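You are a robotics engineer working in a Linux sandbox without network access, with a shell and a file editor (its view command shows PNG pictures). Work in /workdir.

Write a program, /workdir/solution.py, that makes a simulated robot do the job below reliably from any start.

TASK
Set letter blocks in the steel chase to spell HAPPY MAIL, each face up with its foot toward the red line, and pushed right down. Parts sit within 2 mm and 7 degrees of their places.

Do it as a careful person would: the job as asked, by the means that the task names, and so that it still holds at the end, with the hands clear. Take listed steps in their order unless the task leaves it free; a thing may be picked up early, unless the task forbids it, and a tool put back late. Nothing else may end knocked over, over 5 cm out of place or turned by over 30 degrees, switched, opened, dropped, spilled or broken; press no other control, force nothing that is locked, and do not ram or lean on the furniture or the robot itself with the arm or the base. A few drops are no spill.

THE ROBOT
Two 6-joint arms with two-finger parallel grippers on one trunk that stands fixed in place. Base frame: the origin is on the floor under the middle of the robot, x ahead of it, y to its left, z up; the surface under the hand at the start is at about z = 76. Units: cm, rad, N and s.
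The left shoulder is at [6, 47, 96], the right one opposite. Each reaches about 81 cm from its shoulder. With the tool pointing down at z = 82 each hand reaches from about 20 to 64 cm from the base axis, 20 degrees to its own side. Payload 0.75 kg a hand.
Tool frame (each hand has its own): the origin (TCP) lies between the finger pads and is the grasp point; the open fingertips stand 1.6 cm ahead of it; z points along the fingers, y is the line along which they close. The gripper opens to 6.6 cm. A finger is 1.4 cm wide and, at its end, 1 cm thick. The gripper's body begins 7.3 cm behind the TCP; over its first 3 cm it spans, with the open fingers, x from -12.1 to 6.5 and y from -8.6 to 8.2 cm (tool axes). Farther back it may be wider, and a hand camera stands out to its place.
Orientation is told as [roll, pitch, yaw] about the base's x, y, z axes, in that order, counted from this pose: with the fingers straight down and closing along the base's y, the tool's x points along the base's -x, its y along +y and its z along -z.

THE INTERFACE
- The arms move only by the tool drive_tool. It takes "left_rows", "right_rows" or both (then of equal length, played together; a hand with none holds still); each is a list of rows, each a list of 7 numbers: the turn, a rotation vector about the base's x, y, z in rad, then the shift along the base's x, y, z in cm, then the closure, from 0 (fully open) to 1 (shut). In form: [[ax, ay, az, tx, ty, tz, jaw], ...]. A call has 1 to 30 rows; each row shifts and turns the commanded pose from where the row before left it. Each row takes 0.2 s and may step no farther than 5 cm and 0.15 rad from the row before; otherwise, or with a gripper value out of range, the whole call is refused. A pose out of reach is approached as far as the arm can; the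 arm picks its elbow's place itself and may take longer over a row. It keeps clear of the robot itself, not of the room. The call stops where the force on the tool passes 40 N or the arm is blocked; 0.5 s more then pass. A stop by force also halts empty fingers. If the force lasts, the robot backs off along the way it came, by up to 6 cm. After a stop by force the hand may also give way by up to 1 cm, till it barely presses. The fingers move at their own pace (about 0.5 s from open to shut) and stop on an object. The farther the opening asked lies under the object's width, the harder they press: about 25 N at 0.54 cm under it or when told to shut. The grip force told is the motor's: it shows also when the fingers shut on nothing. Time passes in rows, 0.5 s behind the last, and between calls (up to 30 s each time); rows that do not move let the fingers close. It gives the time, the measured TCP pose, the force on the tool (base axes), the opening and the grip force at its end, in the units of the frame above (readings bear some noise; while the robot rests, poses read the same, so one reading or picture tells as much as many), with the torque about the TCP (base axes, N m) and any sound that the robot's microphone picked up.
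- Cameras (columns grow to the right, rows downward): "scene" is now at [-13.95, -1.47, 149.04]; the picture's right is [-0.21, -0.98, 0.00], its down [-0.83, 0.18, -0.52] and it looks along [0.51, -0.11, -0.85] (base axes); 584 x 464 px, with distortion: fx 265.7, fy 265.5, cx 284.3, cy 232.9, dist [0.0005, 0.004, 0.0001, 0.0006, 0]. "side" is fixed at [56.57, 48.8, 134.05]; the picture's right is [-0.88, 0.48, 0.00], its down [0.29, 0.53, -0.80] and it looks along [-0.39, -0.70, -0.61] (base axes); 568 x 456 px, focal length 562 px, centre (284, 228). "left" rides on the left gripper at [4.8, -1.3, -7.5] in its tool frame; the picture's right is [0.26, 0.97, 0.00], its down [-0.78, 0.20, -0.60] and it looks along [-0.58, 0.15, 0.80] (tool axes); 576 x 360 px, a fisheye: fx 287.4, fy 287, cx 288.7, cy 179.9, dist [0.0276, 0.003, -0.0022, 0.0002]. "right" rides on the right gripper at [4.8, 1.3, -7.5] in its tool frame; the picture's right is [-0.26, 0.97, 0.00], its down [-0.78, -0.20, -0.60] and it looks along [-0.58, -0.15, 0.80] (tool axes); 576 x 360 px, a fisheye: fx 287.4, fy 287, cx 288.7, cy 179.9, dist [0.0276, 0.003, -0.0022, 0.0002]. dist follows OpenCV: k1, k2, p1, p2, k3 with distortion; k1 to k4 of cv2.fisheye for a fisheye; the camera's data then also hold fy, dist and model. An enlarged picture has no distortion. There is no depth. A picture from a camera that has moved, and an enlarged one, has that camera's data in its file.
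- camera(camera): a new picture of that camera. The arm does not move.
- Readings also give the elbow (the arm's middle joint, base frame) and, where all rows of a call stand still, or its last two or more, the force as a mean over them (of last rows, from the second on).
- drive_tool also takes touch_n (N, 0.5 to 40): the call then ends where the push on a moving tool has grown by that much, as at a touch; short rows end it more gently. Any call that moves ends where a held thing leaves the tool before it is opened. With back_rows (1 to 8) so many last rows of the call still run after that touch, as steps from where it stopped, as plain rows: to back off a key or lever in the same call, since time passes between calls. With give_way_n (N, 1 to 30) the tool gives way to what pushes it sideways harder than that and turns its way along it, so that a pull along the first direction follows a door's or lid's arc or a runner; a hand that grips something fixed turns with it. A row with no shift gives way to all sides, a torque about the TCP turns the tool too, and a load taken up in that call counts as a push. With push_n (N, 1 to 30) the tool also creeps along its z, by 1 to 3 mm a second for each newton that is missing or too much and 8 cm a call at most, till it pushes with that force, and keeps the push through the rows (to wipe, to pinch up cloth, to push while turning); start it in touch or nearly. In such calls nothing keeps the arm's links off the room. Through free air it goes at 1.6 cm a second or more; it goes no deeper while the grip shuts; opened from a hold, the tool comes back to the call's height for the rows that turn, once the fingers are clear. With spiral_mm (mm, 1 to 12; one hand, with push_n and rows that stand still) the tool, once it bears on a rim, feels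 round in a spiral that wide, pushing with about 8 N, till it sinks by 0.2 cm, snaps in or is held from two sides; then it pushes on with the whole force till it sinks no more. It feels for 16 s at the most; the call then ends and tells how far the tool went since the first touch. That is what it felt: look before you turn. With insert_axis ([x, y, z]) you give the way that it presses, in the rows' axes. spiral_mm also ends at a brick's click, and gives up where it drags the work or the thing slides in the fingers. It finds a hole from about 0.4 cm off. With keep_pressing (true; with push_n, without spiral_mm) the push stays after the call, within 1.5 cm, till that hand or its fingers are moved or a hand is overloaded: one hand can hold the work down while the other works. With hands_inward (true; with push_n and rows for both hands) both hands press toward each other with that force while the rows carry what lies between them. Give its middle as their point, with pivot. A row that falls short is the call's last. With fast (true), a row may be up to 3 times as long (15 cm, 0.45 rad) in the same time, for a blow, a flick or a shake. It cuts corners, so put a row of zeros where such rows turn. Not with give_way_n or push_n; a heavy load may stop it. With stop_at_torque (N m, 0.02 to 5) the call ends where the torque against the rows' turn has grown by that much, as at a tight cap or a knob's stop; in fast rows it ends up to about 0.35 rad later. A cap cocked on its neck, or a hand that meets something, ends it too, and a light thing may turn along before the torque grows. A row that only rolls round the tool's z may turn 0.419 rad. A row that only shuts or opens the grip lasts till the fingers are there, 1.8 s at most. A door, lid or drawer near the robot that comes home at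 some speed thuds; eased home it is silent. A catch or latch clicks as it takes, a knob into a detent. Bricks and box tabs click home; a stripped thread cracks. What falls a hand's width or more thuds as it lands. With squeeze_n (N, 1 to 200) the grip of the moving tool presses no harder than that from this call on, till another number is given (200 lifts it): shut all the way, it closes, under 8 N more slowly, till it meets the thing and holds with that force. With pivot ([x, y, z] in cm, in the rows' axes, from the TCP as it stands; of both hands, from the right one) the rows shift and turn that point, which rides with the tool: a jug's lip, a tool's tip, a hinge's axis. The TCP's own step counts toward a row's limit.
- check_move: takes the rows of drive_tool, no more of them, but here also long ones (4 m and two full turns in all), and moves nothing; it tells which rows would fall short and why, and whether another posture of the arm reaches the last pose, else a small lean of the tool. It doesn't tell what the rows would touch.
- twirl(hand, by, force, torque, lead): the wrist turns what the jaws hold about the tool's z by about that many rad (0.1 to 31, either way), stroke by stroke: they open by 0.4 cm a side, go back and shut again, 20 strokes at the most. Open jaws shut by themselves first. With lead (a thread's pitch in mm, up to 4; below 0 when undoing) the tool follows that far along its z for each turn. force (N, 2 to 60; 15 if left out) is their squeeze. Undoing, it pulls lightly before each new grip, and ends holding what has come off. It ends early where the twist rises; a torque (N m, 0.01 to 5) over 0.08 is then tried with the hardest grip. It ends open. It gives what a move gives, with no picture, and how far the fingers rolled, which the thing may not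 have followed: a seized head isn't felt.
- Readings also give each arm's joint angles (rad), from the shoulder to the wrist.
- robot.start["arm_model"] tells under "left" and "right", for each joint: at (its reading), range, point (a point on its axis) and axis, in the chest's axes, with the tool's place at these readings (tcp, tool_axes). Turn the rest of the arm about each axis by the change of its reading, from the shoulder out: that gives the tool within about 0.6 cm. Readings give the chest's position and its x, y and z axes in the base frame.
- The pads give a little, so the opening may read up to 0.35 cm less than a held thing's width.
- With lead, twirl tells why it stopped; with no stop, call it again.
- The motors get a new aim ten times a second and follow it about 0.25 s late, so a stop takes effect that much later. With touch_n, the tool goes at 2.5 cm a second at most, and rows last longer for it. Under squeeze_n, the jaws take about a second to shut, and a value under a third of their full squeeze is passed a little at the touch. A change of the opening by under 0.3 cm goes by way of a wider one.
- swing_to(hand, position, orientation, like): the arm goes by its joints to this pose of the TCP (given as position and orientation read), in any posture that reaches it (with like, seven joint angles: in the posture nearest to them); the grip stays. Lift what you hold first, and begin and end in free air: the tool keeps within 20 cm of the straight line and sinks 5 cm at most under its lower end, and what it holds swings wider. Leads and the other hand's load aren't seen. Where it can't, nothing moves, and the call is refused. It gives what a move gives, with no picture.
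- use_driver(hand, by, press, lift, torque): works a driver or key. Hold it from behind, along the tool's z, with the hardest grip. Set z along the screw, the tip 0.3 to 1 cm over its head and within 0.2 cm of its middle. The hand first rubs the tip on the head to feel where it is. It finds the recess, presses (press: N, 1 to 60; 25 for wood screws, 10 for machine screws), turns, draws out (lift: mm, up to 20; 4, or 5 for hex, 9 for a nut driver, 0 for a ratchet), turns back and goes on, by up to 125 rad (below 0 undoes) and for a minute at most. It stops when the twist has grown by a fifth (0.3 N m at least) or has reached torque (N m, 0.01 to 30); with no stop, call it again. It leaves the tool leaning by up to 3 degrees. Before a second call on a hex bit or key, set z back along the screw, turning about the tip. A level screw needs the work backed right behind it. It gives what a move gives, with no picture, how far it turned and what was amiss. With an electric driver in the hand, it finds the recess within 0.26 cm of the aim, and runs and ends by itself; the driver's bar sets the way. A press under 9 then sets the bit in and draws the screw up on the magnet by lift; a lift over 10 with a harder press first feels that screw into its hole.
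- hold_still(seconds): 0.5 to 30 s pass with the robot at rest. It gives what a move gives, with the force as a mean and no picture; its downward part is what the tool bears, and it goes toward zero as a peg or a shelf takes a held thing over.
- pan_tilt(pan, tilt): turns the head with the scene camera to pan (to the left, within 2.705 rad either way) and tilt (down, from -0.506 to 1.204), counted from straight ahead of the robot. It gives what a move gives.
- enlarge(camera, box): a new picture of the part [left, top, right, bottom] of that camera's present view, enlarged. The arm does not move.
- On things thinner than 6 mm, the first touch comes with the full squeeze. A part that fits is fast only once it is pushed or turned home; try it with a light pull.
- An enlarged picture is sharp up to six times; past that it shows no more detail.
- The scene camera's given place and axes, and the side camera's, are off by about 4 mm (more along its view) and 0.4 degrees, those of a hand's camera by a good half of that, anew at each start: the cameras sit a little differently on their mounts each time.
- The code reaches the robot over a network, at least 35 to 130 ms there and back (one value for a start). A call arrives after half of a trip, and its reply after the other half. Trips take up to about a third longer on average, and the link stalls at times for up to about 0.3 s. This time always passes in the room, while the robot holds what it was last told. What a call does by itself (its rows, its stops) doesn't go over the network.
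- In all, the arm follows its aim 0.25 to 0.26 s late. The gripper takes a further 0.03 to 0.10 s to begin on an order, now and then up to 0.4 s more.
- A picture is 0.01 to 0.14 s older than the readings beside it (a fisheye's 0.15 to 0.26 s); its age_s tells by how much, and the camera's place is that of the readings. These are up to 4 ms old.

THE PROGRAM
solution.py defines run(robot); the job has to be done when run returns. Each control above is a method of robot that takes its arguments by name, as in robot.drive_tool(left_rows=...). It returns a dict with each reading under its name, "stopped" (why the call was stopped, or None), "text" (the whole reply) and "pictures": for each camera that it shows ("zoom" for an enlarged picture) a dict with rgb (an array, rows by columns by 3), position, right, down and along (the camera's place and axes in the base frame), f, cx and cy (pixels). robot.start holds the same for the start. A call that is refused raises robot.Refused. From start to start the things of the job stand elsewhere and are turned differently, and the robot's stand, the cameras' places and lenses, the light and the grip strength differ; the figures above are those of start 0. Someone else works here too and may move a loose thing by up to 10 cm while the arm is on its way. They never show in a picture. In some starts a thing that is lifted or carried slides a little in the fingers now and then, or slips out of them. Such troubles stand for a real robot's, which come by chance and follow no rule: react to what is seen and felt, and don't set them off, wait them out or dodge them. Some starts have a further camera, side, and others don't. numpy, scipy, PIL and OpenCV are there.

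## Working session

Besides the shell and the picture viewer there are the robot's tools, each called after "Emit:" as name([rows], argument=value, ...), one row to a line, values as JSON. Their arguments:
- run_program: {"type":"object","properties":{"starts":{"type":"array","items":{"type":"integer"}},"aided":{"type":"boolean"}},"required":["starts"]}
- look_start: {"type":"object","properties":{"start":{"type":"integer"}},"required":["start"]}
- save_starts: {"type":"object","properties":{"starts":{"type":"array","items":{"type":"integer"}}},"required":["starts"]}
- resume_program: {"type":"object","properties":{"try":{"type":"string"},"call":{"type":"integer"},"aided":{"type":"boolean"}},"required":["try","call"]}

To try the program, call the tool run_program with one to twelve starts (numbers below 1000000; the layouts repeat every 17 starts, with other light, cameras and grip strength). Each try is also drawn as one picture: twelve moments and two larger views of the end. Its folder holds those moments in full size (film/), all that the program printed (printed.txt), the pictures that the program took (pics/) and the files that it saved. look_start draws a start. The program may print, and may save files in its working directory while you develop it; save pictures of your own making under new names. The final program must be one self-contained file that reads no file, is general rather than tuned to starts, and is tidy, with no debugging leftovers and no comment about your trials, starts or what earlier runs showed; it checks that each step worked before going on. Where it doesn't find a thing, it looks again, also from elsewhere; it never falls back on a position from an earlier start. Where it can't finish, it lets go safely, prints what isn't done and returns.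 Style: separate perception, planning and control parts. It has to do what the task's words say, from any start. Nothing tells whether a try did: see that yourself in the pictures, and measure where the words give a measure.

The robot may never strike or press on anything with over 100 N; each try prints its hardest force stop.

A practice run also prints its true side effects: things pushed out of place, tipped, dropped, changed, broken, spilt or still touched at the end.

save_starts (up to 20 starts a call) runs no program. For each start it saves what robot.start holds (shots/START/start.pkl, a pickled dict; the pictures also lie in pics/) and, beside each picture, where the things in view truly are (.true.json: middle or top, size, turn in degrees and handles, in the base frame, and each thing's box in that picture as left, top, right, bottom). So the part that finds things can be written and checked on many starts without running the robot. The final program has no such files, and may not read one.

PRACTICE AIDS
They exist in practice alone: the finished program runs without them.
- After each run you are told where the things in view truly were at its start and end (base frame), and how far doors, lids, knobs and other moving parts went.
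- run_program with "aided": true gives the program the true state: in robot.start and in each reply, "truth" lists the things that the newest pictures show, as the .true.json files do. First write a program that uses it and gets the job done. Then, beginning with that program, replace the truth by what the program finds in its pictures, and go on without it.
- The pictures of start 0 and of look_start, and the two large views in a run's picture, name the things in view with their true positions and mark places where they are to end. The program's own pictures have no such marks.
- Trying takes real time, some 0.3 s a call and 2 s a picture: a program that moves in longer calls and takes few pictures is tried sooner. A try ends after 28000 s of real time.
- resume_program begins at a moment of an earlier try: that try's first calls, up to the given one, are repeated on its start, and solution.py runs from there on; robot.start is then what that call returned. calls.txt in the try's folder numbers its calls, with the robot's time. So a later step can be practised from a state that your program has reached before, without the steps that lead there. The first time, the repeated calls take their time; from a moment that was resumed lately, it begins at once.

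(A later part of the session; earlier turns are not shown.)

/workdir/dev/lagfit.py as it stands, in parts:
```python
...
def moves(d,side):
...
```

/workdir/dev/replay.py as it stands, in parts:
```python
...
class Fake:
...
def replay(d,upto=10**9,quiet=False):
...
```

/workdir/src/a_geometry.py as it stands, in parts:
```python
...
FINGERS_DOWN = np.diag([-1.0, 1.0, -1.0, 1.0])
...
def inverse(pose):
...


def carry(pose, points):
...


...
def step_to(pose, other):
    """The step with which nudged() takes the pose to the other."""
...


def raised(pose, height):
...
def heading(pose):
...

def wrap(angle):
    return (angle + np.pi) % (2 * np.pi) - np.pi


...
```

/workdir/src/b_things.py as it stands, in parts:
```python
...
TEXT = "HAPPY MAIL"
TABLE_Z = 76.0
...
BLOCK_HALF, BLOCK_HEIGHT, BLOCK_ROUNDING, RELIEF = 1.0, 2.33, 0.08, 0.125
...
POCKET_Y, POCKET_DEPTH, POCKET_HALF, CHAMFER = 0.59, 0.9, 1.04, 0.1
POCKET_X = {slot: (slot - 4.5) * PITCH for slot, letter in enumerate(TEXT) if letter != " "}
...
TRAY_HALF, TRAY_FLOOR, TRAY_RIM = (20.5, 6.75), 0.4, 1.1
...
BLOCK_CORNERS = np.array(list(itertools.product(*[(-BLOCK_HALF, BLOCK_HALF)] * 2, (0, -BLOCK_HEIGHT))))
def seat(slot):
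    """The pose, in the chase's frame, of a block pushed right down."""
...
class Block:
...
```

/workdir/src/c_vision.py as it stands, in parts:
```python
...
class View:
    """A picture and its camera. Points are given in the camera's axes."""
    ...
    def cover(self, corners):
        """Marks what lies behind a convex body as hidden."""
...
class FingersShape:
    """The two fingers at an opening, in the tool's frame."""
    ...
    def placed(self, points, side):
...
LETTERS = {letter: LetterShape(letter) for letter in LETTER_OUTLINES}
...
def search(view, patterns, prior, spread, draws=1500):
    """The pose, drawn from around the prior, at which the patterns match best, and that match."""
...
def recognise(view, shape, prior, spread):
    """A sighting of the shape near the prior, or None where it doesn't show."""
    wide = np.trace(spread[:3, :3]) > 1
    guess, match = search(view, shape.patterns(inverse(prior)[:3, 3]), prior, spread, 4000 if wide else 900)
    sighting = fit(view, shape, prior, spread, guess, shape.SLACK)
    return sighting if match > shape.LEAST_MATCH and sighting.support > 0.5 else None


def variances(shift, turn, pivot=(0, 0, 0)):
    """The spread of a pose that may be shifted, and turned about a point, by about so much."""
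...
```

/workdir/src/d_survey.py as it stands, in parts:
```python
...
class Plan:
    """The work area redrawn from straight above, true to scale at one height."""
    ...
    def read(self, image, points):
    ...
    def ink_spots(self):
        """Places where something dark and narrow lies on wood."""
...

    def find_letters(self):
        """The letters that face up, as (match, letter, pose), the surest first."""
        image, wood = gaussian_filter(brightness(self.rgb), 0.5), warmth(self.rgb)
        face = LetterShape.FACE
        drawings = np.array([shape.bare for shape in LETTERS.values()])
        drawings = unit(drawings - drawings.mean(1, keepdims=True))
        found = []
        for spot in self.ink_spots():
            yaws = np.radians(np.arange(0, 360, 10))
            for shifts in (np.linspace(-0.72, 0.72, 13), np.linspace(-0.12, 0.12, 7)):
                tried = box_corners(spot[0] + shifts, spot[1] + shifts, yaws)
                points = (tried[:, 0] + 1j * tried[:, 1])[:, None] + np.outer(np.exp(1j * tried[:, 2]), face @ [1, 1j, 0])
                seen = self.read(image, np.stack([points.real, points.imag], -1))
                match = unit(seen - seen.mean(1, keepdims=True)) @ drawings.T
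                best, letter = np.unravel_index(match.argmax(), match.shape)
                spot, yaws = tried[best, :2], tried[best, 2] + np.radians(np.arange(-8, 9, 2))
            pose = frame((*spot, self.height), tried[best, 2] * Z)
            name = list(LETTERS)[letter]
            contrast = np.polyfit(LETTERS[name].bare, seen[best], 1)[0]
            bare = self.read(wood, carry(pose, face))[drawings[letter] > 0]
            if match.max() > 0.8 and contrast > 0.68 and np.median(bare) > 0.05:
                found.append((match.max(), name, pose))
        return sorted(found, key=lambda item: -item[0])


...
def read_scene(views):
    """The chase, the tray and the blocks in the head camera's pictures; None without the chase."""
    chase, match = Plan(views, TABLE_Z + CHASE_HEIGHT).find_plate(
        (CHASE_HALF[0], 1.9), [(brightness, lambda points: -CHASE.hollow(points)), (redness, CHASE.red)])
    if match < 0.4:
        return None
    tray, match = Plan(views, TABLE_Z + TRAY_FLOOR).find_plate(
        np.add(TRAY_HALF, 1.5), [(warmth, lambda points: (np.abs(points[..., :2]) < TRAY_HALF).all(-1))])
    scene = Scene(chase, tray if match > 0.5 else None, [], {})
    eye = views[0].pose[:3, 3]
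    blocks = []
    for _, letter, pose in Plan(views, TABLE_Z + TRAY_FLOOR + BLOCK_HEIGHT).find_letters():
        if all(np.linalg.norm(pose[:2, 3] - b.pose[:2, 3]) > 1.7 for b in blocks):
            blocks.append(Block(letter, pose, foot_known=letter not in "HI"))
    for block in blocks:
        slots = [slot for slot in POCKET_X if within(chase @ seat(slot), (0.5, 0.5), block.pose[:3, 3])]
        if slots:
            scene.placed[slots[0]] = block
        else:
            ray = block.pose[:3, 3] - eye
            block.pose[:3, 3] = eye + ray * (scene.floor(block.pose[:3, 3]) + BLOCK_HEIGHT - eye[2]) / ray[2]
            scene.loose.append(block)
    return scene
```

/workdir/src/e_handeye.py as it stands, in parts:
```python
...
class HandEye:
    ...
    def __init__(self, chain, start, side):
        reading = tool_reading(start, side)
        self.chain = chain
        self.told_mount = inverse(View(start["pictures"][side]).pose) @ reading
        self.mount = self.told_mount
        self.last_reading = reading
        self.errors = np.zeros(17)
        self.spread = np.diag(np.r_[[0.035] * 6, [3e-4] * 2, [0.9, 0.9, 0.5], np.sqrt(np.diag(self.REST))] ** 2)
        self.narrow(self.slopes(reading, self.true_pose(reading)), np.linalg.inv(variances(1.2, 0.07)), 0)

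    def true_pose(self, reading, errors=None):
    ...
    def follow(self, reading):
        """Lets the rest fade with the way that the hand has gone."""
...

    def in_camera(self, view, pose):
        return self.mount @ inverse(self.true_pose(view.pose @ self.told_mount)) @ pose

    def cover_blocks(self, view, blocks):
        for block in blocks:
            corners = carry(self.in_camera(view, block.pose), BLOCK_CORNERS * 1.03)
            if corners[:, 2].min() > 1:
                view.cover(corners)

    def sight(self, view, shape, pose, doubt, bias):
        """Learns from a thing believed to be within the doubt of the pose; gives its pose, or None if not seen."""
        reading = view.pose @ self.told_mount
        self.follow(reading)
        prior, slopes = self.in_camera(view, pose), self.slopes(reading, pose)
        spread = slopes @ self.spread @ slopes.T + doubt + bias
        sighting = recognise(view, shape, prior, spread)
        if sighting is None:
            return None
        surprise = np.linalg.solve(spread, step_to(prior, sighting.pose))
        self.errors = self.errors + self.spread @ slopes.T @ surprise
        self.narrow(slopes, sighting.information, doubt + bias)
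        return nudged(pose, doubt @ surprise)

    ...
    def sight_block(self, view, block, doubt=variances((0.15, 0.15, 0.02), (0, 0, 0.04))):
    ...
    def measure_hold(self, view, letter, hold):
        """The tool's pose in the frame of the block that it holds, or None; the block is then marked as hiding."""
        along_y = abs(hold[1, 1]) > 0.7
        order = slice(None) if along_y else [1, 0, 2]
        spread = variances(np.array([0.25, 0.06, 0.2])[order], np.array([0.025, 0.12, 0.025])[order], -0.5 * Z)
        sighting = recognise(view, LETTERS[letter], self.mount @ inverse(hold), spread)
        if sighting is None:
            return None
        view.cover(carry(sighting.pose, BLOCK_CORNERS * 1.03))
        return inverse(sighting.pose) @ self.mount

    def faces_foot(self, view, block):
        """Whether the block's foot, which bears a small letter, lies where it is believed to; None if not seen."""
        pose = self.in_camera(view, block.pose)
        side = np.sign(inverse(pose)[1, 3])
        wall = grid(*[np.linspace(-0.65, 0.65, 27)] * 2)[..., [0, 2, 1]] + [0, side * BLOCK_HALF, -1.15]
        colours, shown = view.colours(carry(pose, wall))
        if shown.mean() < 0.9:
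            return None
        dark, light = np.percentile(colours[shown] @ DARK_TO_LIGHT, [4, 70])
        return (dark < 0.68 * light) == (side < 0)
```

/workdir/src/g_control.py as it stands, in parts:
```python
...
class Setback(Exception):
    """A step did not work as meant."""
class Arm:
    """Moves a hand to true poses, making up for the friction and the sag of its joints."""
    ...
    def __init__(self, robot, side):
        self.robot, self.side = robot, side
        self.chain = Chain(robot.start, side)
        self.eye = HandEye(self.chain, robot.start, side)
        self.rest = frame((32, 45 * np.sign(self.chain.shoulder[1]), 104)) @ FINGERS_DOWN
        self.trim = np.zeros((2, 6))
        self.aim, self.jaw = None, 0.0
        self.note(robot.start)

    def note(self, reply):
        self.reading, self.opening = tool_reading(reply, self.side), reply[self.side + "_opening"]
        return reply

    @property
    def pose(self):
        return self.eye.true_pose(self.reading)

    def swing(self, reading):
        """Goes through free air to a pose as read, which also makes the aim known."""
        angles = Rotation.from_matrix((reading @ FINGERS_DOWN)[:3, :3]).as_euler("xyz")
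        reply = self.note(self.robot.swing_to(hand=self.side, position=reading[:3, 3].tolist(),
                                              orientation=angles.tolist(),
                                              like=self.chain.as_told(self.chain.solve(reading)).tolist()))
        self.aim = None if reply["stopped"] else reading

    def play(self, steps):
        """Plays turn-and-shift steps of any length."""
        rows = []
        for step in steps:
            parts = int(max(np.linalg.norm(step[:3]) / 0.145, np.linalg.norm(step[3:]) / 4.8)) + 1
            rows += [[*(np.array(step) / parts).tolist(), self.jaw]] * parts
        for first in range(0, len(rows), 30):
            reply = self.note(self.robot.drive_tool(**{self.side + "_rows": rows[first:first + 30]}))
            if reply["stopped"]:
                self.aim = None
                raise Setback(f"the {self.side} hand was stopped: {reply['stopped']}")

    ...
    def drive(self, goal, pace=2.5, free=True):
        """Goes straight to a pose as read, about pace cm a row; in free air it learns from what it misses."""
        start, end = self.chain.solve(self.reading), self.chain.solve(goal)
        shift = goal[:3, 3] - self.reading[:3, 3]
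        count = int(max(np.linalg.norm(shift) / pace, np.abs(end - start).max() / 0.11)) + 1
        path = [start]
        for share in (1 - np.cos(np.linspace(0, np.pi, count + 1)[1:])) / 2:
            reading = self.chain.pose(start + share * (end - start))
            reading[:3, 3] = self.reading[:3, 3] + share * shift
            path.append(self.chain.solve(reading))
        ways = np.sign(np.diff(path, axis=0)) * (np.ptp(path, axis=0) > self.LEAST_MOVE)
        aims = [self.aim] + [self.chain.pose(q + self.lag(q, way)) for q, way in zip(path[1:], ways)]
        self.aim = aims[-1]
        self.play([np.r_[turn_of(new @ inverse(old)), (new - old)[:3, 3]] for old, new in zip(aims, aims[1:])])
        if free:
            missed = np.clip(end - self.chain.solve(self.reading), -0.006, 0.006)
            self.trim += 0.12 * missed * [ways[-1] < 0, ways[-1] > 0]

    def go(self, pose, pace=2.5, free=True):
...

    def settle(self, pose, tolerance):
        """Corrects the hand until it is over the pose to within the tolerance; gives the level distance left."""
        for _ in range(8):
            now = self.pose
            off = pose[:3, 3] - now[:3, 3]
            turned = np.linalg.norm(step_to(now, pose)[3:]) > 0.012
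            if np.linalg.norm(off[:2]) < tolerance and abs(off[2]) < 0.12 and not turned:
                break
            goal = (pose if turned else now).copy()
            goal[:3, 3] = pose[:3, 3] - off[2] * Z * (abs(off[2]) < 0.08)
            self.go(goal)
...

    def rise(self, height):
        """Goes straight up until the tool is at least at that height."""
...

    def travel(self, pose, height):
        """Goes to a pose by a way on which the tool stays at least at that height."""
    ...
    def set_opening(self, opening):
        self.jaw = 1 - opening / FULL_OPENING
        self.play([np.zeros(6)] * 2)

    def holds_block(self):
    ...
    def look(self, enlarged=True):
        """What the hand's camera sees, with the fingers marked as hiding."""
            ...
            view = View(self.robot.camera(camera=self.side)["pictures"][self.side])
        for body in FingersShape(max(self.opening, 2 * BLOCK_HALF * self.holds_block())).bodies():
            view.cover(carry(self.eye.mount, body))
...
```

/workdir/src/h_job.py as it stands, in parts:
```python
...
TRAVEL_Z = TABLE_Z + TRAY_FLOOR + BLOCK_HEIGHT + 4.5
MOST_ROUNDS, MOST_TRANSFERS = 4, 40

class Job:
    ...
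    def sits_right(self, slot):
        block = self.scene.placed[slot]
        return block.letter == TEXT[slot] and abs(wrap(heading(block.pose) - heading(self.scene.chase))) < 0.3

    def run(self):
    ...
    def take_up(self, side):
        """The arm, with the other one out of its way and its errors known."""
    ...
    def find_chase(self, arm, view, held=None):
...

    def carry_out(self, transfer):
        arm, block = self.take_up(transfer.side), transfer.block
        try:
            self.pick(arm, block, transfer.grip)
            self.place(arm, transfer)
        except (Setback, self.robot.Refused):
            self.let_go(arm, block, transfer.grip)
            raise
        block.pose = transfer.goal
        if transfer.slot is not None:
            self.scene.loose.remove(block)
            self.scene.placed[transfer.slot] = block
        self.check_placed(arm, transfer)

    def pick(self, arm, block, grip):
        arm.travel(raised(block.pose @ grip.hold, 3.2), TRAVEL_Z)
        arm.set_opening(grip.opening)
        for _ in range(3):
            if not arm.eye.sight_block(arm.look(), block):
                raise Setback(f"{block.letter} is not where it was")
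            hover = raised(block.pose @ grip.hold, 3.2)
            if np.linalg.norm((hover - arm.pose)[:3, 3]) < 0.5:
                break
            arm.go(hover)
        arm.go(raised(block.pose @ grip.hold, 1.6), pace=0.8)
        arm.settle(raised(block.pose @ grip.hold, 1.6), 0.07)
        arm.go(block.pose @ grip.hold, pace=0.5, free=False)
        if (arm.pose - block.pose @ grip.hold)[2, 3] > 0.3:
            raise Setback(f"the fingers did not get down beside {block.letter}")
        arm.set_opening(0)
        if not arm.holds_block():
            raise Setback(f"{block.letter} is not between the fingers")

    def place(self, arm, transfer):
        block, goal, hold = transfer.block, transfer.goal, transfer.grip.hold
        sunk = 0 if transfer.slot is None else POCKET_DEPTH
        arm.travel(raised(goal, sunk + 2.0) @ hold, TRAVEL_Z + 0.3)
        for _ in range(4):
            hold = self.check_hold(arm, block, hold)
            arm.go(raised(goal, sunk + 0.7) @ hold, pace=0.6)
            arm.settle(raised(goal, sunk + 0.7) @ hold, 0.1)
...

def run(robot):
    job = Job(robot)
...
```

```bash
cd /workdir; sed -n 1,140p runs/012_start5/diag.txt | cut -c1-150 | grep -v "fit \|block moved" | sed -n 8,95p; cat dev/lag2.py
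```

```text
[16]   opening 6.6 6.61
[17]   foot as believed True
[17] TRANSFER H left Grip(quarter=2, lean=np.float64(0.24434609527920614), depth=1.05, opening=3.0) 0 1.0 [48.93  2.84 78.7 ]
[18]     go l [48.21  2.97 83.2 ] off mm [-0.37  0.16 -0.39] deg [ 0.04  0.13 -0.  ] 
[19]     go l [48.21  2.97 82.48] off mm [-1.05  0.4  -0.91] deg [-0.09  0.06 -0.25] 
[20]   opening 3.0 2.99
[22]     go l [48.2   2.98 80.88] off mm [-2.12  0.98 -3.2 ] deg [0.2  0.24 0.02] 
[23]     go l [48.2   2.98 80.88] off mm [-1.41  0.16 -1.7 ] deg [0.08 0.09 0.06] 
[24]     go l [48.2   2.98 80.88] off mm [-1.21 -0.03 -1.7 ] deg [ 0.   -0.    0.01] 
[25]     go l [48.2   2.98 80.88] off mm [-0.31  0.09 -2.09] deg [ 0.12 -0.01 -0.08] 
[26]     go l [48.2   2.98 80.88] off mm [ 0.22 -0.14  1.42] deg [0.02 0.05 0.05] 
[27]     go l [48.2   2.98 80.88] off mm [-0.4   0.46 -2.28] deg [-0.03 -0.1  -0.06] 
[28]     go l [48.2   2.98 80.88] off mm [-1.35  1.32 -2.99] deg [0.27 0.3  0.13] 
[29]     go l [48.2   2.98 80.88] off mm [-0.4   1.24 -1.19] deg [0.27 0.23 0.02] 
[30]     go l [48.2   2.98 80.88] off mm [-2.16  1.95 -1.19] deg [0.13 0.15 0.02] 
[30]   settled 2.90 mm trim [ 0.31 -0.14 -2.98  0.32  1.07 -0.21  0.19  0.98 -2.28 -0.14  1.49  0.89]
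[31]     go l [48.2   2.98 79.28] off mm [-0.72  1.68 -3.  ] deg [0.42 0.11 0.19] CONTACT
[32]   opening 0 1.91
[33]     go l [48.19  3.06 83.5 ] off mm [-0.23 -0.49 -1.61] deg [-0.06  0.1   0.15] 
[35]     go l [35.7  12.05 83.5 ] off mm [ 0.75  0.16 -1.2 ] deg [-0.03  0.17  0.18] 
[36]     go l [35.7  12.05 82.28] off mm [ 1.02 -0.71  0.1 ] deg [-0.14  0.01  0.01] 
[37]   hold change [ 1.41 -0.21  3.8  -0.07 -0.7  -0.12]
[38]     go l [35.72 12.19 80.61] off mm [0.45 0.43 0.35] deg [-0.09 -0.16 -0.22] 
[38]   settled 0.62 mm trim [-0.03 -1.06 -2.79  1.26  1.29 -1.11 -0.1   0.91 -1.79 -0.04  1.64  0.87]
[39]   hold change [ 0.01  0.01  0.05 -0.06  0.2   0.06]
[40]     go l [35.72 12.19 80.4 ] off mm [-0.27  0.03  0.68] deg [-0.06 -0.11  0.02] 
[40]   settled 0.27 mm trim [ 0.06 -1.06 -3.1   1.26  1.54 -1.11 -0.1   1.26 -1.79 -0.04  1.64  0.87]
[41]     go l [35.72 12.19 78.25] off mm [ 1.57 -0.29  9.79] deg [-0.41 -0.38 -0.06] CONTACT
[42]     go l [35.88 12.17 79.23] off mm [-0.31  0.    0.3 ] deg [-0.06  0.05  0.1 ] CONTACT
[43]   opening 3.0 2.99
[44]     go l [35.86 12.08 81.78] off mm [ 1.29 -0.61  0.53] deg [ 0.03 -0.17  0.22] 
[45] TRANSFER A left Grip(quarter=2, lean=np.float64(0.0), depth=1.05, opening=3.0) 1 0.0 [48.64 22.04 78.7 ]
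[46]     go l [35.98 12.05 83.2 ] off mm [ 0.83 -0.47 -0.24] deg [ 0.13 -0.09  0.08] 
[47]     go l [48.79 22.35 83.2 ] off mm [-0.37 -1.39 -1.19] deg [ 0.16  0.14 -0.08] 
[48]     go l [48.79 22.35 82.49] off mm [-0.55  0.2  -0.67] deg [-0.08  0.02 -0.16] 
[49]   opening 3.0 2.99
[51]     go l [48.73 22.27 80.89] off mm [-0.41  0.74  0.06] deg [-0.03  0.08 -0.06] 
[52]     go l [48.73 22.27 80.9 ] off mm [-0.43 -0.22 -0.53] deg [ 0.11  0.2  -0.05] 
[52]   settled 0.48 mm trim [-0.02 -1.52 -1.16  1.26  1.99  0.28  0.26  0.64 -2.62 -1.23  0.58  0.79]
[53]     go l [48.73 22.27 79.29] off mm [-0.92  0.63 -0.66] deg [ 0.12  0.21 -0.14] CONTACT
[54]   opening 0 1.92
[55]     go l [48.58 22.4  83.5 ] off mm [-0.9   0.61 -0.15] deg [-0.08 -0.04 -0.02] 
[56]     go l [35.68  9.22 83.5 ] off mm [-2.23 -1.99  0.37] deg [ 0.04  0.13 -0.07] 
[57]     go l [35.68  9.22 82.29] off mm [-0.51  0.36  0.93] deg [-0.15 -0.02 -0.2 ] 
[58]   hold change [-0.03 -0.16  1.51 -0.33 -0.64  0.42]
[59]     go l [35.69  9.21 80.84] off mm [-0.63  1.82 -0.32] deg [0.1  0.37 0.01] 
[60]     go l [35.69  9.21 80.81] off mm [ 0.67 -0.25  1.41] deg [ 0.13 -0.02 -0.01] 
[60]   settled 0.71 mm trim [ 0.3  -1.05 -0.78  1.26  1.99  0.07  0.23  1.24 -3.72 -0.46 -0.05  0.24]
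[61]   hold change [ 0.01 -0.    0.02  0.   -0.04  0.09]
[62]     go l [35.7   9.21 80.64] off mm [ 0.38 -0.41  0.32] deg [-0.13 -0.05  0.03] 
[63]     go l [35.7   9.21 80.67] off mm [ 0.11  0.34 -0.32] deg [ 0.12  0.18 -0.05] 
[64]     go l [35.7   9.21 80.64] off mm [0.18 0.27 0.06] deg [-0.12  0.11  0.11] 
[65]     go l [35.7   9.21 80.65] off mm [ 0.24  1.47 -0.05] deg [0.04 0.   0.16] 
[66]     go l [35.7   9.21 80.64] off mm [-0.09  1.16  0.09] deg [-0.12  0.   -0.01] 
[67]     go l [35.7   9.21 80.65] off mm [-0.09  0.15 -0.19] deg [ 0.11 -0.07  0.01] 
[67]   settled 0.18 mm trim [-0.35 -1.01 -1.63  1.26  2.36  0.19  0.23  1.78 -3.91 -0.52  0.47  0.24]
[68]     go l [35.7   9.21 78.49] off mm [0.96 0.47 6.94] deg [-0.22 -0.03 -0.02] CONTACT
[69]     go l [35.79  9.26 79.18] off mm [-0.09  0.04  0.19] deg [0.06 0.11 0.06] CONTACT
[70]   opening 3.0 2.99
[71]     go l [35.75  9.22 81.76] off mm [ 0.8  -0.76  1.04] deg [-0.09 -0.13  0.11] 
[72] TRANSFER P left Grip(quarter=2, lean=np.float64(0.0), depth=1.05, opening=3.0) 2 0.0 [44.32  8.92 78.7 ]
[73]     go l [35.82  9.14 83.2 ] off mm [ 0.84 -0.8   1.41] deg [-0.08 -0.08  0.25] 
[75]     go l [43.97  8.92 83.2 ] off mm [ 0.08  2.01 -1.89] deg [0.22 0.33 0.31] 
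[76]     go l [43.97  8.92 82.49] off mm [ 0.58  0.95 -0.3 ] deg [-0.07 -0.17  0.1 ] 
[77]   opening 3.0 2.99
[79]     go l [43.9   8.88 80.89] off mm [-0.93  1.54 -0.86] deg [-0.07  0.17 -0.1 ] 
[80]     go l [43.9   8.88 80.89] off mm [-0.64  1.3  -3.09] deg [0.35 0.22 0.07] 
[81]     go l [43.9   8.88 80.89] off mm [-0.64  1.22 -2.49] deg [ 0.01  0.06 -0.1 ] 
[82]     go l [43.9   8.88 80.89] off mm [-1.01  0.58 -2.13] deg [ 0.17 -0.18 -0.12] 
[83]     go l [43.9   8.88 80.89] off mm [-1.09  1.64 -2.56] deg [0.12 0.23 0.01] 
[84]     go l [43.9   8.88 80.89] off mm [-0.29  1.22 -0.38] deg [ 0.27 -0.03  0.03] 
[85]     go l [43.9   8.88 80.85] off mm [-0.81  1.41 -2.53] deg [ 0.05  0.06 -0.02] 
[86]     go l [43.9   8.88 80.89] off mm [-0.82  1.31 -3.31] deg [-0.  0. -0.] 
[87]     go l [43.9   8.88 80.89] off mm [ 1.05 -0.67  0.92] deg [-0.15 -0.18 -0.23] 
[87]   settled 1.25 mm trim [-0.88 -0.83 -4.18  1.83  3.7   0.46 -0.31  1.83 -5.78 -0.67  3.11 -0.18]
[88]     go l [43.9   8.88 79.29] off mm [0.67 0.87 0.13] deg [ 0.3   0.02 -0.2 ] CONTACT
[89]   opening 0 1.91
[90]     go l [43.96  8.98 83.5 ] off mm [0.15 1.33 1.48] deg [ 0.12 -0.12 -0.02] 
[92]     go l [35.66  6.77 83.5 ] off mm [-0.55 -0.24  1.68] deg [-0.25 -0.11 -0.23] 
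[93]     go l [35.66  6.77 82.29] off mm [-1.85  2.3  -0.97] deg [ 0.39  0.46 -0.04] 
[94]   hold change [-0.1  -0.27  0.55  0.22 -0.55  0.02]
[95]     go l [35.69  6.75 80.94] off mm [-0.33  0.89 -0.18] deg [-0.07 -0.1  -0.2 ] 
[95]   settled 0.95 mm trim [-0.81  0.5  -5.44  1.95  4.15 -0.68 -0.4   2.41 -7.03 -0.77  3.03 -0.18]
[96]   hold change [0.08 0.01 0.16 0.03 0.09 0.09]
[97]     go l [35.69  6.76 80.72] off mm [0.14 0.12 0.72] deg [-0.17 -0.23 -0.01] 
[97]   settled 0.18 mm trim [-0.81  0.5  -6.07  1.95  4.15 -0.68 -0.4   2.91 -7.03 -0.77  3.03 -0.18]
[98]     go l [35.69  6.76 78.57] off mm [1.03 0.74 8.21] deg [-0.35 -0.04 -0.18] CONTACT
[99]     go l [35.79  6.84 79.39] off mm [-0.12  0.09  0.09] deg [-0.12 -0.    0.1 ] CONTACT
__name__='x'; exec(open('/workdir/dev/lagfit.py').read())
sets={(d[-7:],s):moves(d,s) for d in sys.argv[1:] for s in('left','right')}
W,Hh=520,330; ims=[]
cols=[(255,0,0),(0,160,0),(0,0,255),(200,0,200),(0,170,170),(220,140,0),(0,0,0),(120,120,120)]
for j,xf,xr,yr in((0,lambda x:x['R'][1],(35,75),(-12,12)),(1,lambda x:x['R'][1],(35,75),(-85,15)),(2,lambda x:x['R'][1]-x['R'][0],(20,42),(-30,15)),(3,lambda x:x['q'][4],(.6,2.4),(-15,15)),(4,lambda x:x['q'][4],(.6,2.4),(-15,15)),(5,lambda x:x['q'][5],(-3,3),(-15,15))):
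    im=np.full((Hh,W,3),255,np.uint8); px=lambda x,y:(int((x-xr[0])/(xr[1]-xr[0])*W),int(Hh-(y-yr[0])/(yr[1]-yr[0])*Hh))
    for y in range(-80,20,10 if j==1 else 5): cv2.line(im,px(xr[0],y),px(xr[1],y),(220,)*3); cv2.putText(im,str(y),px(xr[0],y),0,.4,(0,0,0))
    cv2.putText(im,'joint %d x %s'%(j,xr),(60,15),0,.5,(0,0,0))
    for (key,M),c in zip(sets.items(),cols):
        for x in M:
            dq=(x['q']-x['q0'])[j]; da=(x['A'][-1]-x['A'][0])[j]
            if abs(dq)>.004 and dq*da>0 and len(x['rows'])<30 and x['z']>80.2: cv2.circle(im,px(xf(x),(x['A'][-1]-x['q'])[j]*1e3),3,c,-1 if dq>0 else 1)
    ims.append(im)
sheet(ims,3,sc=1.2)
```

```bash
cd /workdir; cat > dev/ac.py <<'E'
import re,sys,numpy as np
np.set_printoptions(precision=2,suppress=True,linewidth=200)
P=[]
for d in sys.argv[1:]:
    last=None
    for l in open(d+'/diag.txt'):
        m=re.search(r'go (\w) \[(.*?)\] off mm \[(.*?)\] deg \[(.*?)\] ?(\w*)',l)
        if not m:
            if 'opening' in l and last is not None and '0 1.' in l: last=None
            continue
        cur=dict(side=m[1],p=np.array(m[2].split(),float),o=np.array(m[3].split(),float),c=bool(m[5]))
        if last and last['side']==cur['side'] and not last['c'] and not cur['c']: P.append((last,cur))
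        last=cur
def rep(name,f):
    Q=[(a,b) for a,b in P if f(b['p']-a['p'])]
    if len(Q)<5: return
    A=np.array([a['o'] for a,b in Q]); B=np.array([b['o'] for a,b in Q])
    g=(A*B).sum(0)/(A*A).sum(0); print(name,len(Q),'rms prev',np.sqrt((A**2).mean(0)),'rms',np.sqrt((B**2).mean(0)),'mean',B.mean(0),'gain',g,'res',(B-g*A).std(0))
n=np.linalg.norm
rep('still',lambda d:n(d)<.12)
rep('small down',lambda d:-.5<d[2]<-.12 and n(d[:2])<.5)
rep('down',lambda d:d[2]<-.5 and n(d[:2])<.6)
rep('up',lambda d:d[2]>.5 and n(d[:2])<.6)
rep('far',lambda d:n(d[:2])>2)
E
python3 dev/ac.py runs/012_* runs/011_*; cat dev/lagfit.py | head -40
```

```text
still 321 rms prev [0.86 1.65 3.1 ] rms [0.79 1.59 2.95] mean [0.07 0.15 0.36] gain [0.43 0.81 0.83] res [0.69 0.87 1.42]
small down 34 rms prev [0.34 0.59 0.62] rms [0.62 0.85 0.79] mean [ 0.16 -0.04  0.13] gain [-0.14  0.53  0.26] res [0.6  0.79 0.76]
down 194 rms prev [0.87 0.98 1.64] rms [0.81 1.07 2.16] mean [-0.11  0.07 -0.24] gain [0.29 0.37 0.73] res [0.76 1.   1.79]
up 62 rms prev [0.72 0.79 1.32] rms [0.75 0.76 1.54] mean [ 0.06 -0.21  0.23] gain [0.46 0.15 0.46] res [0.67 0.72 1.41]
far 79 rms prev [0.66 0.79 1.35] rms [0.98 0.95 1.4 ] mean [ 0.06 -0.17 -0.55] gain [0.4  0.11 0.33] res [0.94 0.94 1.2 ]
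exec(open('/workdir/dev/lib.py').read())
np.set_printoptions(precision=1)
def moves(d,side):
    st,calls=pickle.load(open(d+'/log.pkl','rb')); K=Chain(st,side); aim=None; out=[]; read=tool_reading(st,side)
    for i,(n,k,r) in enumerate(calls):
        if n=='swing_to' and k['hand']==side:
            aim=frame(k['position'],Rotation.from_euler('xyz',k['orientation']).as_rotvec())@FINGERS_DOWN
        elif n=='drive_tool' and side+'_rows' in k and aim is not None:
            rows=np.array(k[side+'_rows']); A=[K.solve(aim)]
            for w in rows: p=aim[:3,3]+w[3:6]; aim=frame(turn=w[:3])@aim; aim[:3,3]=p; A.append(K.solve(aim))
            q=K.solve(tool_reading(r,side)); out.append(dict(i=i+1,A=np.array(A),q=q,q0=K.solve(read),rows=rows,R=K.reach(q),open=r[side+'_opening'],z=r[side+'_position'][2]))
            if r['stopped']: aim=None
        if side+'_position' in r: read=tool_reading(r,side)
    return out
if __name__=='__main__':
    M=moves(sys.argv[1],sys.argv[2])
    for j in range(6):
        for sg in(-1,1):
            for lo,hi in((.0015,.006),(.006,.03),(.03,.15),(.15,9)):
                m=[x for x in M if lo<sg*(x['q']-x['q0'])[j]<hi and sg*(x['A'][-1]-x['A'][-2])[j]>0 and len(x['rows'])<30]
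                if len(m)<4: continue
                y=np.array([(x['A'][-1]-x['q'])[j]*1e3+(0.85*x['R'][1] if j==1 and sg<0 else 0) for x in m])
                print(j,sg,(lo,hi),len(m),'med %.1f'%np.median(y),'sd %.1f'%(1.48*np.median(abs(y-np.median(y)))),'max',np.percentile(y,[0,100]))
```

```bash
cd /workdir; cat > dev/lag3.py <<'E'
__name__='x'; exec(open('/workdir/dev/lagfit.py').read())
np.set_printoptions(precision=2)
sets=[moves(d,s) for d in sys.argv[1:] for s in('left','right')]
def model(j,x,sg): return (Arm.FORTH_LAG[j] if sg>0 else Arm.BACK_LAG[j]+Arm.BACK_LAG_PER_CM[j]*x['R'][1])
for j in range(6):
    res={}
    for g1 in (0,.05,.12,.25,.4):      # per-way gain
      for g2 in (0,.2,.4,.6):         # common fast gain
        for fade in (1,.7,.4):
          E=[]
          for M in sets:
            t={1:0,-1:0}; c=0
            for x in M:
                dq=(x['q']-x['q0'])[j]; da=(x['A'][-1]-x['A'][0])[j]; sg=np.sign(dq)
                if not np.any(x['rows'][:,:6]): continue
                c*=fade
                if abs(dq)<.0005 or dq*da<=0 or len(x['rows'])>=30 or x['z']<80.2: continue
                e=(x['A'][-1]-x['q'])[j]-model(j,x,sg)-t[sg]-c
                if abs(e)>.02: continue
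                E.append(e); t[sg]+=g1*np.clip(e,-.006,.006); c+=g2*e
          res[g1,g2,fade]=np.sqrt(np.mean(np.square(E)))*1e3
    b=sorted(res,key=res.get); print(j,len(E),'now %.2f'%res[.12,0,1],'none %.2f'%res[0,0,1],[(k,round(res[k],2)) for k in b[:3]])
E
python3 dev/lag3.py runs/012_* runs/011_*; grep -B6 "settled [2-9]\|settled [0-9][0-9]" runs/012_*/diag.txt | cut -c10-140 | head -70
```

```text
0 433 now 1.93 none 2.07 [((0.12, 0.4, 0.7), np.float64(1.85)), ((0.12, 0.6, 0.7), np.float64(1.85)), ((0.12, 0.6, 0.4), np.float64(1.86))]
1 632 now 3.64 none 4.00 [((0.25, 0.2, 1), np.float64(3.46)), ((0.4, 0.2, 0.7), np.float64(3.47)), ((0.4, 0.4, 0.4), np.float64(3.48))]
2 699 now 6.08 none 6.24 [((0.05, 0.4, 0.7), np.float64(5.68)), ((0.12, 0.4, 0.7), np.float64(5.68)), ((0.05, 0.6, 0.7), np.float64(5.68))]
3 421 now 3.29 none 4.53 [((0.25, 0.4, 0.4), np.float64(3.13)), ((0.25, 0.6, 0.4), np.float64(3.13)), ((0.25, 0.2, 0.7), np.float64(3.13))]
4 698 now 5.10 none 5.22 [((0.05, 0.2, 0.7), np.float64(4.99)), ((0.05, 0.6, 0.4), np.float64(5.0)), ((0.05, 0.4, 0.7), np.float64(5.0))]
5 467 now 4.28 none 4.62 [((0.12, 0.6, 0.7), np.float64(3.96)), ((0.12, 0.4, 0.7), np.float64(3.96)), ((0.05, 0.6, 0.7), np.float64(3.96))]
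start14/diag.txt-[239]     go r [29.9  -2.   80.85] off mm [ 1.    6.67 11.27] deg [ 1.56 -0.49  0.22] 
start14/diag.txt-[240]     go r [29.9  -2.   80.85] off mm [ 1.    6.57 11.28] deg [ 1.57 -0.49 -0.  ] 
start14/diag.txt-[241]     go r [29.9  -2.   80.85] off mm [ 0.99  6.58 11.3 ] deg [ 1.58 -0.6  -0.  ] 
start14/diag.txt-[242]     go r [29.9  -2.   80.85] off mm [ 0.97  6.5  11.32] deg [ 1.64 -0.71  0.  ] 
start14/diag.txt-[243]     go r [29.9  -2.   80.85] off mm [ 0.87  6.4  11.32] deg [ 1.64 -0.71  0.  ] 
start14/diag.txt-[244]     go r [29.9  -2.   80.85] off mm [ 0.98  6.3  11.42] deg [ 1.64 -0.71  0.  ] 
start14/diag.txt:[244]   settled 6.37 mm trim [-3.39 -1.6  -1.4  -3.45 -0.97 -1.09  0.2   5.65  5.87 -0.98  4.   -0.86]

start14/diag.txt-[248]     go r [29.89 -2.23 80.33] off mm [ 1.26  5.47 13.5 ] deg [ 1.55 -0.66 -0.13] 
start14/diag.txt-[249]     go r [29.89 -2.23 80.33] off mm [ 1.25  5.38 13.41] deg [ 1.55 -0.72 -0.14] 
start14/diag.txt-[250]     go r [29.89 -2.23 80.33] off mm [ 1.16  5.36 13.29] deg [ 1.55 -0.61 -0.22] 
start14/diag.txt-[251]     go r [29.89 -2.23 80.33] off mm [ 1.16  5.26 13.29] deg [ 1.55 -0.61 -0.22] 
start14/diag.txt-[252]     go r [29.89 -2.23 80.33] off mm [ 1.16  5.26 13.29] deg [ 1.55 -0.61 -0.22] 
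start14/diag.txt-[253]     go r [29.89 -2.23 80.33] off mm [ 1.15  5.28 13.32] deg [ 1.56 -0.72 -0.25] 
start14/diag.txt:[253]   settled 5.41 mm trim [-5.75 -0.88 -0.84 -7.32 -1.85 -2.23  0.2  10.69  7.49 -0.86  5.13 -0.86]

start5/diag.txt-[25]     go l [48.2   2.98 80.88] off mm [-0.31  0.09 -2.09] deg [ 0.12 -0.01 -0.08] 
start5/diag.txt-[26]     go l [48.2   2.98 80.88] off mm [ 0.22 -0.14  1.42] deg [0.02 0.05 0.05] 
start5/diag.txt-[27]     go l [48.2   2.98 80.88] off mm [-0.4   0.46 -2.28] deg [-0.03 -0.1  -0.06] 
start5/diag.txt-[28]     go l [48.2   2.98 80.88] off mm [-1.35  1.32 -2.99] deg [0.27 0.3  0.13] 
start5/diag.txt-[29]     go l [48.2   2.98 80.88] off mm [-0.4   1.24 -1.19] deg [0.27 0.23 0.02] 
start5/diag.txt-[30]     go l [48.2   2.98 80.88] off mm [-2.16  1.95 -1.19] deg [0.13 0.15 0.02] 
start5/diag.txt:[30]   settled 2.90 mm trim [ 0.31 -0.14 -2.98  0.32  1.07 -0.21  0.19  0.98 -2.28 -0.14  1.49  0.89]
```

```bash
cd /workdir; python3 - <<'E'
p='src/e_handeye.py'; s=open(p).read()
s=s.replace("self.last_reading","self.reading")
s=s.replace('''    def in_camera(self, view, pose):
        return self.mount @ inverse(self.true_pose(view.pose @ self.told_mount)) @ pose
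''','''    def in_camera(self, pose):
        return self.mount @ inverse(self.true_pose(self.reading)) @ pose
''')
s=s.replace("self.in_camera(view, ","self.in_camera(")
s=s.replace('''        reading = view.pose @ self.told_mount
        self.follow(reading)
        prior, slopes = self.in_camera(pose), self.slopes(reading, pose)
''','''        prior, slopes = self.in_camera(pose), self.slopes(self.reading, pose)
''')
old=s[s.index("        along_y = abs(hold[1, 1])"):s.index("    def faces_foot")]
s=s.replace(old,'''        order = slice(None) if abs(hold[1, 1]) > 0.7 else [1, 0, 2]
        for slide, swing in ((0.2, 0.1), (0.5, 0.35), (0.9, 0.6)):
            spread = variances(np.array([slide, 0.06, slide])[order], np.array([0.025, swing, 0.025])[order], -0.6 * Z)
            sighting = recognise(view, LETTERS[letter], self.mount @ inverse(hold), spread)
            if sighting is not None:
                view.cover(carry(sighting.pose, BLOCK_CORNERS * 1.03))
                return inverse(sighting.pose) @ self.mount
        return None

''')
open(p,'w').write(s)

p='src/c_vision.py'; s=open(p).read()
s=s.replace("wide = np.trace(spread[:3, :3]) > 1","wide = np.trace(spread[:3, :3]) > 0.5")
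open(p,'w').write(s)

p='src/a_geometry.py'; s=open(p).read()
s=s.replace('''def wrap(angle):''','''def tilt(pose):
    """The angle between the pose's z and the upright."""
    return np.arccos(np.clip(pose[2, 2], -1, 1))


def wrap(angle):''')
open(p,'w').write(s)

p='src/g_control.py'; s=open(p).read()
s=s.replace('''        self.aim, self.jaw = None, 0.0
''','''        self.aim, self.jaw, self.hold = None, 0.0, None
''')
s=s.replace('''    def swing(self, reading):''','''    @property
    def held(self):
        """The pose of the block in the fingers."""
        return self.pose @ inverse(self.hold)

    def swing(self, reading):''')
s=s.replace('''        """Plays turn-and-shift steps of any length."""
        rows = []
        for step in steps:
''','''        """Plays turn-and-shift steps of any length, and lets the arm come to rest."""
        rows = []
        for step in steps + [np.zeros(6)] * 2:
''')
s=s.replace('''        if free:
            missed''','''        if free and np.linalg.norm((goal - self.reading)[:3, 3]) < 0.45:
            missed''')
old=s[s.index("    def settle("):s.index("    def rise(")]
s=s.replace(old,'''    def settle(self, pose, tolerance, leeway=0.22):
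        """Corrects the hand until it is over the pose to within the tolerance, and within the leeway of its height."""
        for slack in np.linspace(1, 2, 8):
            now = self.pose
            off = (pose - now)[:3, 3]
            turned = np.linalg.norm(step_to(now, pose)[3:]) > 0.012 * slack
            if np.linalg.norm(off[:2]) < tolerance * slack and abs(off[2]) < leeway and not turned:
                return
            goal = (pose if turned else now).copy()
            goal[:3, 3] = pose[:3, 3] - np.clip(off[2], -leeway / 2, leeway / 2) * Z
            self.go(goal)
        if np.linalg.norm((pose - self.pose)[:3, 3]) > 0.6:
            raise Setback(f"something is in the {self.side} hand's way")

    def lower(self, pose):
        """Sinks slowly toward a pose; gives how far above it the hand was held up."""
        self.go(pose, pace=0.35, free=False)
        return (self.pose - pose)[2, 3]

    def release(self, opening):
        """Stops pressing and opens the fingers."""
        self.go(self.pose, free=False)
        self.set_opening(opening)

''')
s=s.replace("self.play([np.zeros(6)] * 2)\n","self.play([])\n")
s=s.replace('''        for body in FingersShape(max''','''        self.eye.follow(self.reading)
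        for body in FingersShape(max''')
open(p,'w').write(s)

p='src/h_job.py'; s=open(p).read()
s=s.replace("MOST_ROUNDS, MOST_TRANSFERS = 4, 40","MOST_ROUNDS, MOST_TRANSFERS = 6, 40")
old=s[s.index("    def carry_out("):s.index("def run(robot)")]
s=s.replace(old,'''    def carry_out(self, transfer):
        arm, block, grip = self.take_up(transfer.side), transfer.block, transfer.grip
        try:
            self.pick(arm, block, grip)
            if transfer.slot is None:
                self.stand_on_margin(arm, block, transfer.goal)
            else:
                self.insert(arm, block, transfer.goal)
            arm.release(grip.opening)
        except (Setback, self.robot.Refused):
            self.let_go(arm, block, grip)
            raise
        block.pose = transfer.goal
        self.check_placed(arm, block)
        if transfer.slot is not None:
            self.scene.loose.remove(block)
            self.scene.placed[transfer.slot] = block

    def pick(self, arm, block, grip):
        arm.travel(raised(block.pose @ grip.hold, 3.2), TRAVEL_Z)
        arm.set_opening(grip.opening)
        for _ in range(3):
            if not arm.eye.sight_block(arm.look(), block):
                raise Setback(f"{block.letter} is not where it was")
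            hover = raised(block.pose @ grip.hold, 3.2)
            if np.linalg.norm((hover - arm.pose)[:3, 3]) < 0.5:
                break
            arm.go(hover)
        grasp = block.pose @ grip.hold
        arm.go(raised(grasp, 1.6), pace=0.8)
        arm.settle(raised(grasp, 1.6), 0.1, leeway=0.35)
        if arm.lower(raised(grasp, 0.1)) > 0.45:
            raise Setback(f"the fingers did not get down beside {block.letter}")
        arm.settle(grasp, 0.15, leeway=0.15)
        arm.set_opening(0)
        arm.hold = inverse(block.pose) @ arm.pose
        arm.hold[:3, :3] = grip.hold[:3, :3]
        arm.hold[:3, 3] -= arm.hold[:3, 1] * (arm.hold[:3, 1] @ arm.hold[:3, 3])
        if not arm.holds_block():
            raise Setback(f"{block.letter} is not between the fingers")

    def check_hold(self, arm, block):
        """Measures the held block and the chase in one picture."""
        view = arm.look()
        hold = arm.eye.measure_hold(view, block.letter, arm.hold) if arm.holds_block() else None
        if hold is None:
            raise Setback(f"{block.letter} is not in the fingers as it was")
        arm.hold = hold
        self.find_chase(arm, view, block)

    def hover_over(self, arm, block, pose, tolerance):
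        """Brings the held block from above to just over a pose."""
        if tilt(arm.hold @ FINGERS_DOWN) > MOST_LEAN:
            raise Setback(f"{block.letter} has turned in the fingers")
        arm.go(raised(pose, 0.75) @ arm.hold, pace=0.6)
        arm.settle(raised(pose, 0.7) @ arm.hold, 0.15)
        self.check_hold(arm, block)
        arm.settle(raised(pose, 0.5) @ arm.hold, tolerance)

    def stand_on_margin(self, arm, block, goal):
        arm.travel(raised(goal, 2.0) @ arm.hold, TRAVEL_Z + 0.3)
        self.check_hold(arm, block)
        self.hover_over(arm, block, goal, 0.08)
        if self.touch_down(arm, goal @ arm.hold) > 0.5:
            raise Setback(f"something is under {block.letter}")

    def insert(self, arm, block, goal):
        """Tries the pocket's mouth lightly, and pushes the block right down once it has entered."""
        mouth, half_way = raised(goal, POCKET_DEPTH), raised(goal, POCKET_DEPTH - 0.55)
        arm.travel(raised(mouth, 2.0) @ arm.hold, TRAVEL_Z + 0.3)
        self.check_hold(arm, block)
        for _ in range(6):
            self.hover_over(arm, block, mouth, 0.04)
            arm.lower(half_way @ arm.hold)
            self.check_hold(arm, block)
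            off = carry(inverse(half_way) @ arm.held, -BLOCK_HEIGHT * Z) + BLOCK_HEIGHT * Z
            if off[2] + 2 * np.abs(off[:2]).max() < 0.5 and tilt(arm.held) < 0.1:
                arm.lower(raised(goal, -0.4) @ arm.hold)
                self.check_hold(arm, block)
                if (arm.held - goal)[2, 3] < 0.45 and tilt(arm.held) < 0.1:
                    return
            arm.go(raised(arm.pose, (mouth - arm.held)[2, 3] + 1.2), pace=0.6)
            self.check_hold(arm, block)
        raise Setback(f"{block.letter} did not go into its pocket")

    @staticmethod
    def touch_down(arm, pose):
        """Lowers the held block until it stands; gives how far above the pose that is."""
        for depth in (0.3, 0.6, 0.9):
            if arm.lower(raised(pose, -depth)) > 0.3:
                break
        return (arm.pose - pose)[2, 3]

    def check_placed(self, arm, block):
        arm.go(raised(arm.pose, 2.5), pace=0.6)
        seen = Block(block.letter, block.pose)
        found = arm.eye.sight_block(arm.look(), seen, variances((0.1, 0.1, 0.3), 0.05))
        if not found or np.linalg.norm((seen.pose - block.pose)[:3, 3]) > 0.45 or tilt(seen.pose) > 0.1:
            raise Setback(f"{block.letter} is not as it was put")

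    def let_go(self, arm, block, grip):
        """Frees the hand, putting a block that it still holds back where it came from."""
        if arm.holds_block():
            tool = block.pose @ grip.hold
            centre = -BLOCK_HEIGHT / 2 * Z
            tool[:3, 3] += carry(block.pose, centre) - carry(tool @ inverse(arm.hold), centre)
            arm.travel(raised(tool, 1.0), TRAVEL_Z + 0.5)
            arm.settle(raised(tool, 1.0), 0.12)
            self.touch_down(arm, tool)
            arm.release(grip.opening)
        else:
            arm.set_opening(grip.opening)
        arm.rise(TRAVEL_Z)


''')
s=s.replace("MOST_ROUNDS, MOST_TRANSFERS","MOST_LEAN = np.radians(30)\nMOST_ROUNDS, MOST_TRANSFERS",1)
s=s.replace('''        return block.letter == TEXT[slot] and abs(wrap(heading(block.pose) - heading(self.scene.chase))) < 0.3
''','''        turn = heading(block.pose) - heading(self.scene.chase)
        return block.letter == TEXT[slot] and abs(wrap(turn) if block.foot_known else np.sin(turn)) < 0.3
''')
open(p,'w').write(s)
E
cat dev/s1.py; sed -n 1,5p dev/hooks.py
```

```text
exec(open('/workdir/dev/lib.py').read())
for s in sys.argv[1:]:
    w,P,T=pickle.load(open(f'runs/009_start{s}/log.pkl','rb'))
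    t0=time.time(); sc=read_scene([View(p) for p in P]); print('start',s,time.time()-t0)
    if sc is None: print('none'); continue
    for t in T:
        if 'letter' not in t['name']: print('  ',t['name'],t.get('centre'),t.get('yaw'))
    print('  chase',sc.chase[:3,3],np.degrees(heading(sc.chase)),'tray',None if sc.tray is None else (sc.tray[:3,3],np.degrees(heading(sc.tray))))
    L=[t for t in T if 'letter' in t['name'] and 'scale' not in t['name']]
    out=[]
    for t in L:
        b=min(sc.loose,key=lambda b:np.linalg.norm(b.pose[:2,3]-t['centre'][:2]))
        d=b.pose[:2,3]-t['centre'][:2]
        out.append('%s>%s(%.2f,%.2f,%.0f)'%(t['name'].split()[1].upper(),b.letter,d[0],d[1],np.degrees(wrap(heading(b.pose)-np.radians(t['yaw'])))))
    print('  ',len(L),len(sc.loose),' '.join(out))
def install(say):
    G=globals()
    def hook(cls,name,after=None,before=None):
        f=getattr(cls,name) if cls else G[name]
        def g(*a,**k):
```

```bash
cd /workdir; python3 - <<'E'
p='src/d_survey.py'; s=open(p).read()
s=s.replace('''    def find_letters(self):
        """The letters that face up, as (match, letter, pose), the surest first."""''','''    def find_letters(self, likely_spots):
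        """The letters that face up, as (match, letter, pose), the surest first."""''')
s=s.replace("for spot in self.ink_spots():","for spot in np.vstack([likely_spots, self.ink_spots()]):")
s=s.replace('''    for _, letter, pose in Plan(views, TABLE_Z + TRAY_FLOOR + BLOCK_HEIGHT).find_letters():''','''    seats = [(chase @ seat(slot))[:2, 3] for slot in POCKET_X]
    for _, letter, pose in Plan(views, TABLE_Z + TRAY_FLOOR + BLOCK_HEIGHT).find_letters(seats):''')
s=s.replace("(0.5, 0.5), block.pose","(0.35, 0.35), block.pose")
open(p,'w').write(s)
E
cat > dev/s4.py <<'E'
# all surveys of runs, against the truth
exec(open('/workdir/dev/replay.py').read().split('def replay')[0])
np.set_printoptions(precision=2)
def surveys(d):
    R=Fake(d); cur=[]
    for i,(n,k,r) in enumerate(R.calls):
        fs=[R.files.pop(0) for _ in r['pictures']]
        if n=='enlarge' and k['camera']=='scene':
            p=dict(r['pictures']['zoom']); p['rgb']=np.array(Image.open(fs[0]).convert('RGB')); cur.append((View(p),r.get('truth',[])))
            if len(cur)==3: yield i+1,[c[0] for c in cur],list({(t['name'],tuple(t.get('centre',()))):t for c in cur for t in c[1]}.values()); cur=[]
if __name__=='__main__':
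  for d in sys.argv[1:]:
    for i,V,T in surveys(d):
        sc=read_scene(V)
        print(d,i,'placed',{s:(b.letter,carry(inverse(sc.chase@seat(s)),b.pose[:3,3])[:2]) for s,b in sorted(sc.placed.items())},'loose',''.join(b.letter for b in sc.loose))
        B=sc.loose+list(sc.placed.values())
        for t in T:
            if t['name'].endswith(' block') and 'letter' in t['name']:
                b=min(B,key=lambda b:np.linalg.norm(b.pose[:2,3]-t['centre'][:2]))
                if np.linalg.norm(b.pose[:2,3]-t['centre'][:2])>1.3 or b.letter!=t['name'][7].upper() or t['tilt']>3: print('    ',t['name'],t['centre'],t['yaw'],t['tilt'],'nearest',b.letter,b.pose[:3,3])
E
python3 dev/s4.py runs/012_start0 runs/012_start5 runs/012_start14 | sed 's/array//g'
```

```text
runs/012_start0 7 placed {} loose YOMITLPEASAPHR
runs/012_start0 276 placed {} loose YMATOPILAPESHR
runs/012_start0 379 placed {} loose YIMLOAATPPESHR
runs/012_start0 384 placed {} loose YIMLOAATPPESHR
runs/012_start5 7 placed {} loose IOLYTPPAMAHRES
runs/012_start5 249 placed {1: ('A', ([-0.33,  0.05])), 2: ('P', ([-0.28,  0.08])), 3: ('P', ([-0.28,  0.04])), 4: ('Y', ([-0.2 ,  0.08]))} loose ILOTHAMRES
runs/012_start5 338 placed {1: ('A', ([-0.33,  0.05])), 2: ('P', ([-0.28,  0.08])), 3: ('P', ([-0.28,  0.04])), 4: ('Y', ([-0.2 ,  0.08])), 6: ('M', ([-0.2 ,  0.04]))} loose ILOTHRESA
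     letter a block [34.8, -5.1, 78.0] -90.0 34 nearest A [34.98 -5.15 79.76]
runs/012_start5 349 placed {1: ('A', ([-0.33,  0.05])), 2: ('P', ([-0.28,  0.08])), 3: ('P', ([-0.28,  0.04])), 4: ('Y', ([-0.2 ,  0.08])), 6: ('M', ([-0.2 ,  0.04]))} loose ILOTHRESA
     letter a block [34.8, -5.1, 78.0] -90.0 34 nearest A [34.98 -5.15 79.76]
runs/012_start14 7 placed {} loose TAYIOAHLMEPPSR
runs/012_start14 135 placed {0: ('H', ([-0.04,  0.04]))} loose TAYIOLEMPPSR
     letter a block [44.5, 4.7, 77.4] 98.0 90 nearest I [44.28  2.28 78.73]
runs/012_start14 148 placed {0: ('H', ([-0.04,  0.04]))} loose TYOIALEMPPSR
     letter a block [44.5, 4.7, 77.4] 6.0 90 nearest I [44.28  2.28 78.73]
runs/012_start14 221 placed {0: ('H', ([0.04, 0.03])), 1: ('A', ([0.03, 0.03]))} loose TYIOLMEPSRP
     letter p block [29.8, -2.7, 78.1] -90.0 26 nearest P [29.44 -1.81 79.76]
     letter a block [44.5, 4.7, 77.4] -161.0 90 nearest I [44.28  2.28 78.73]
```

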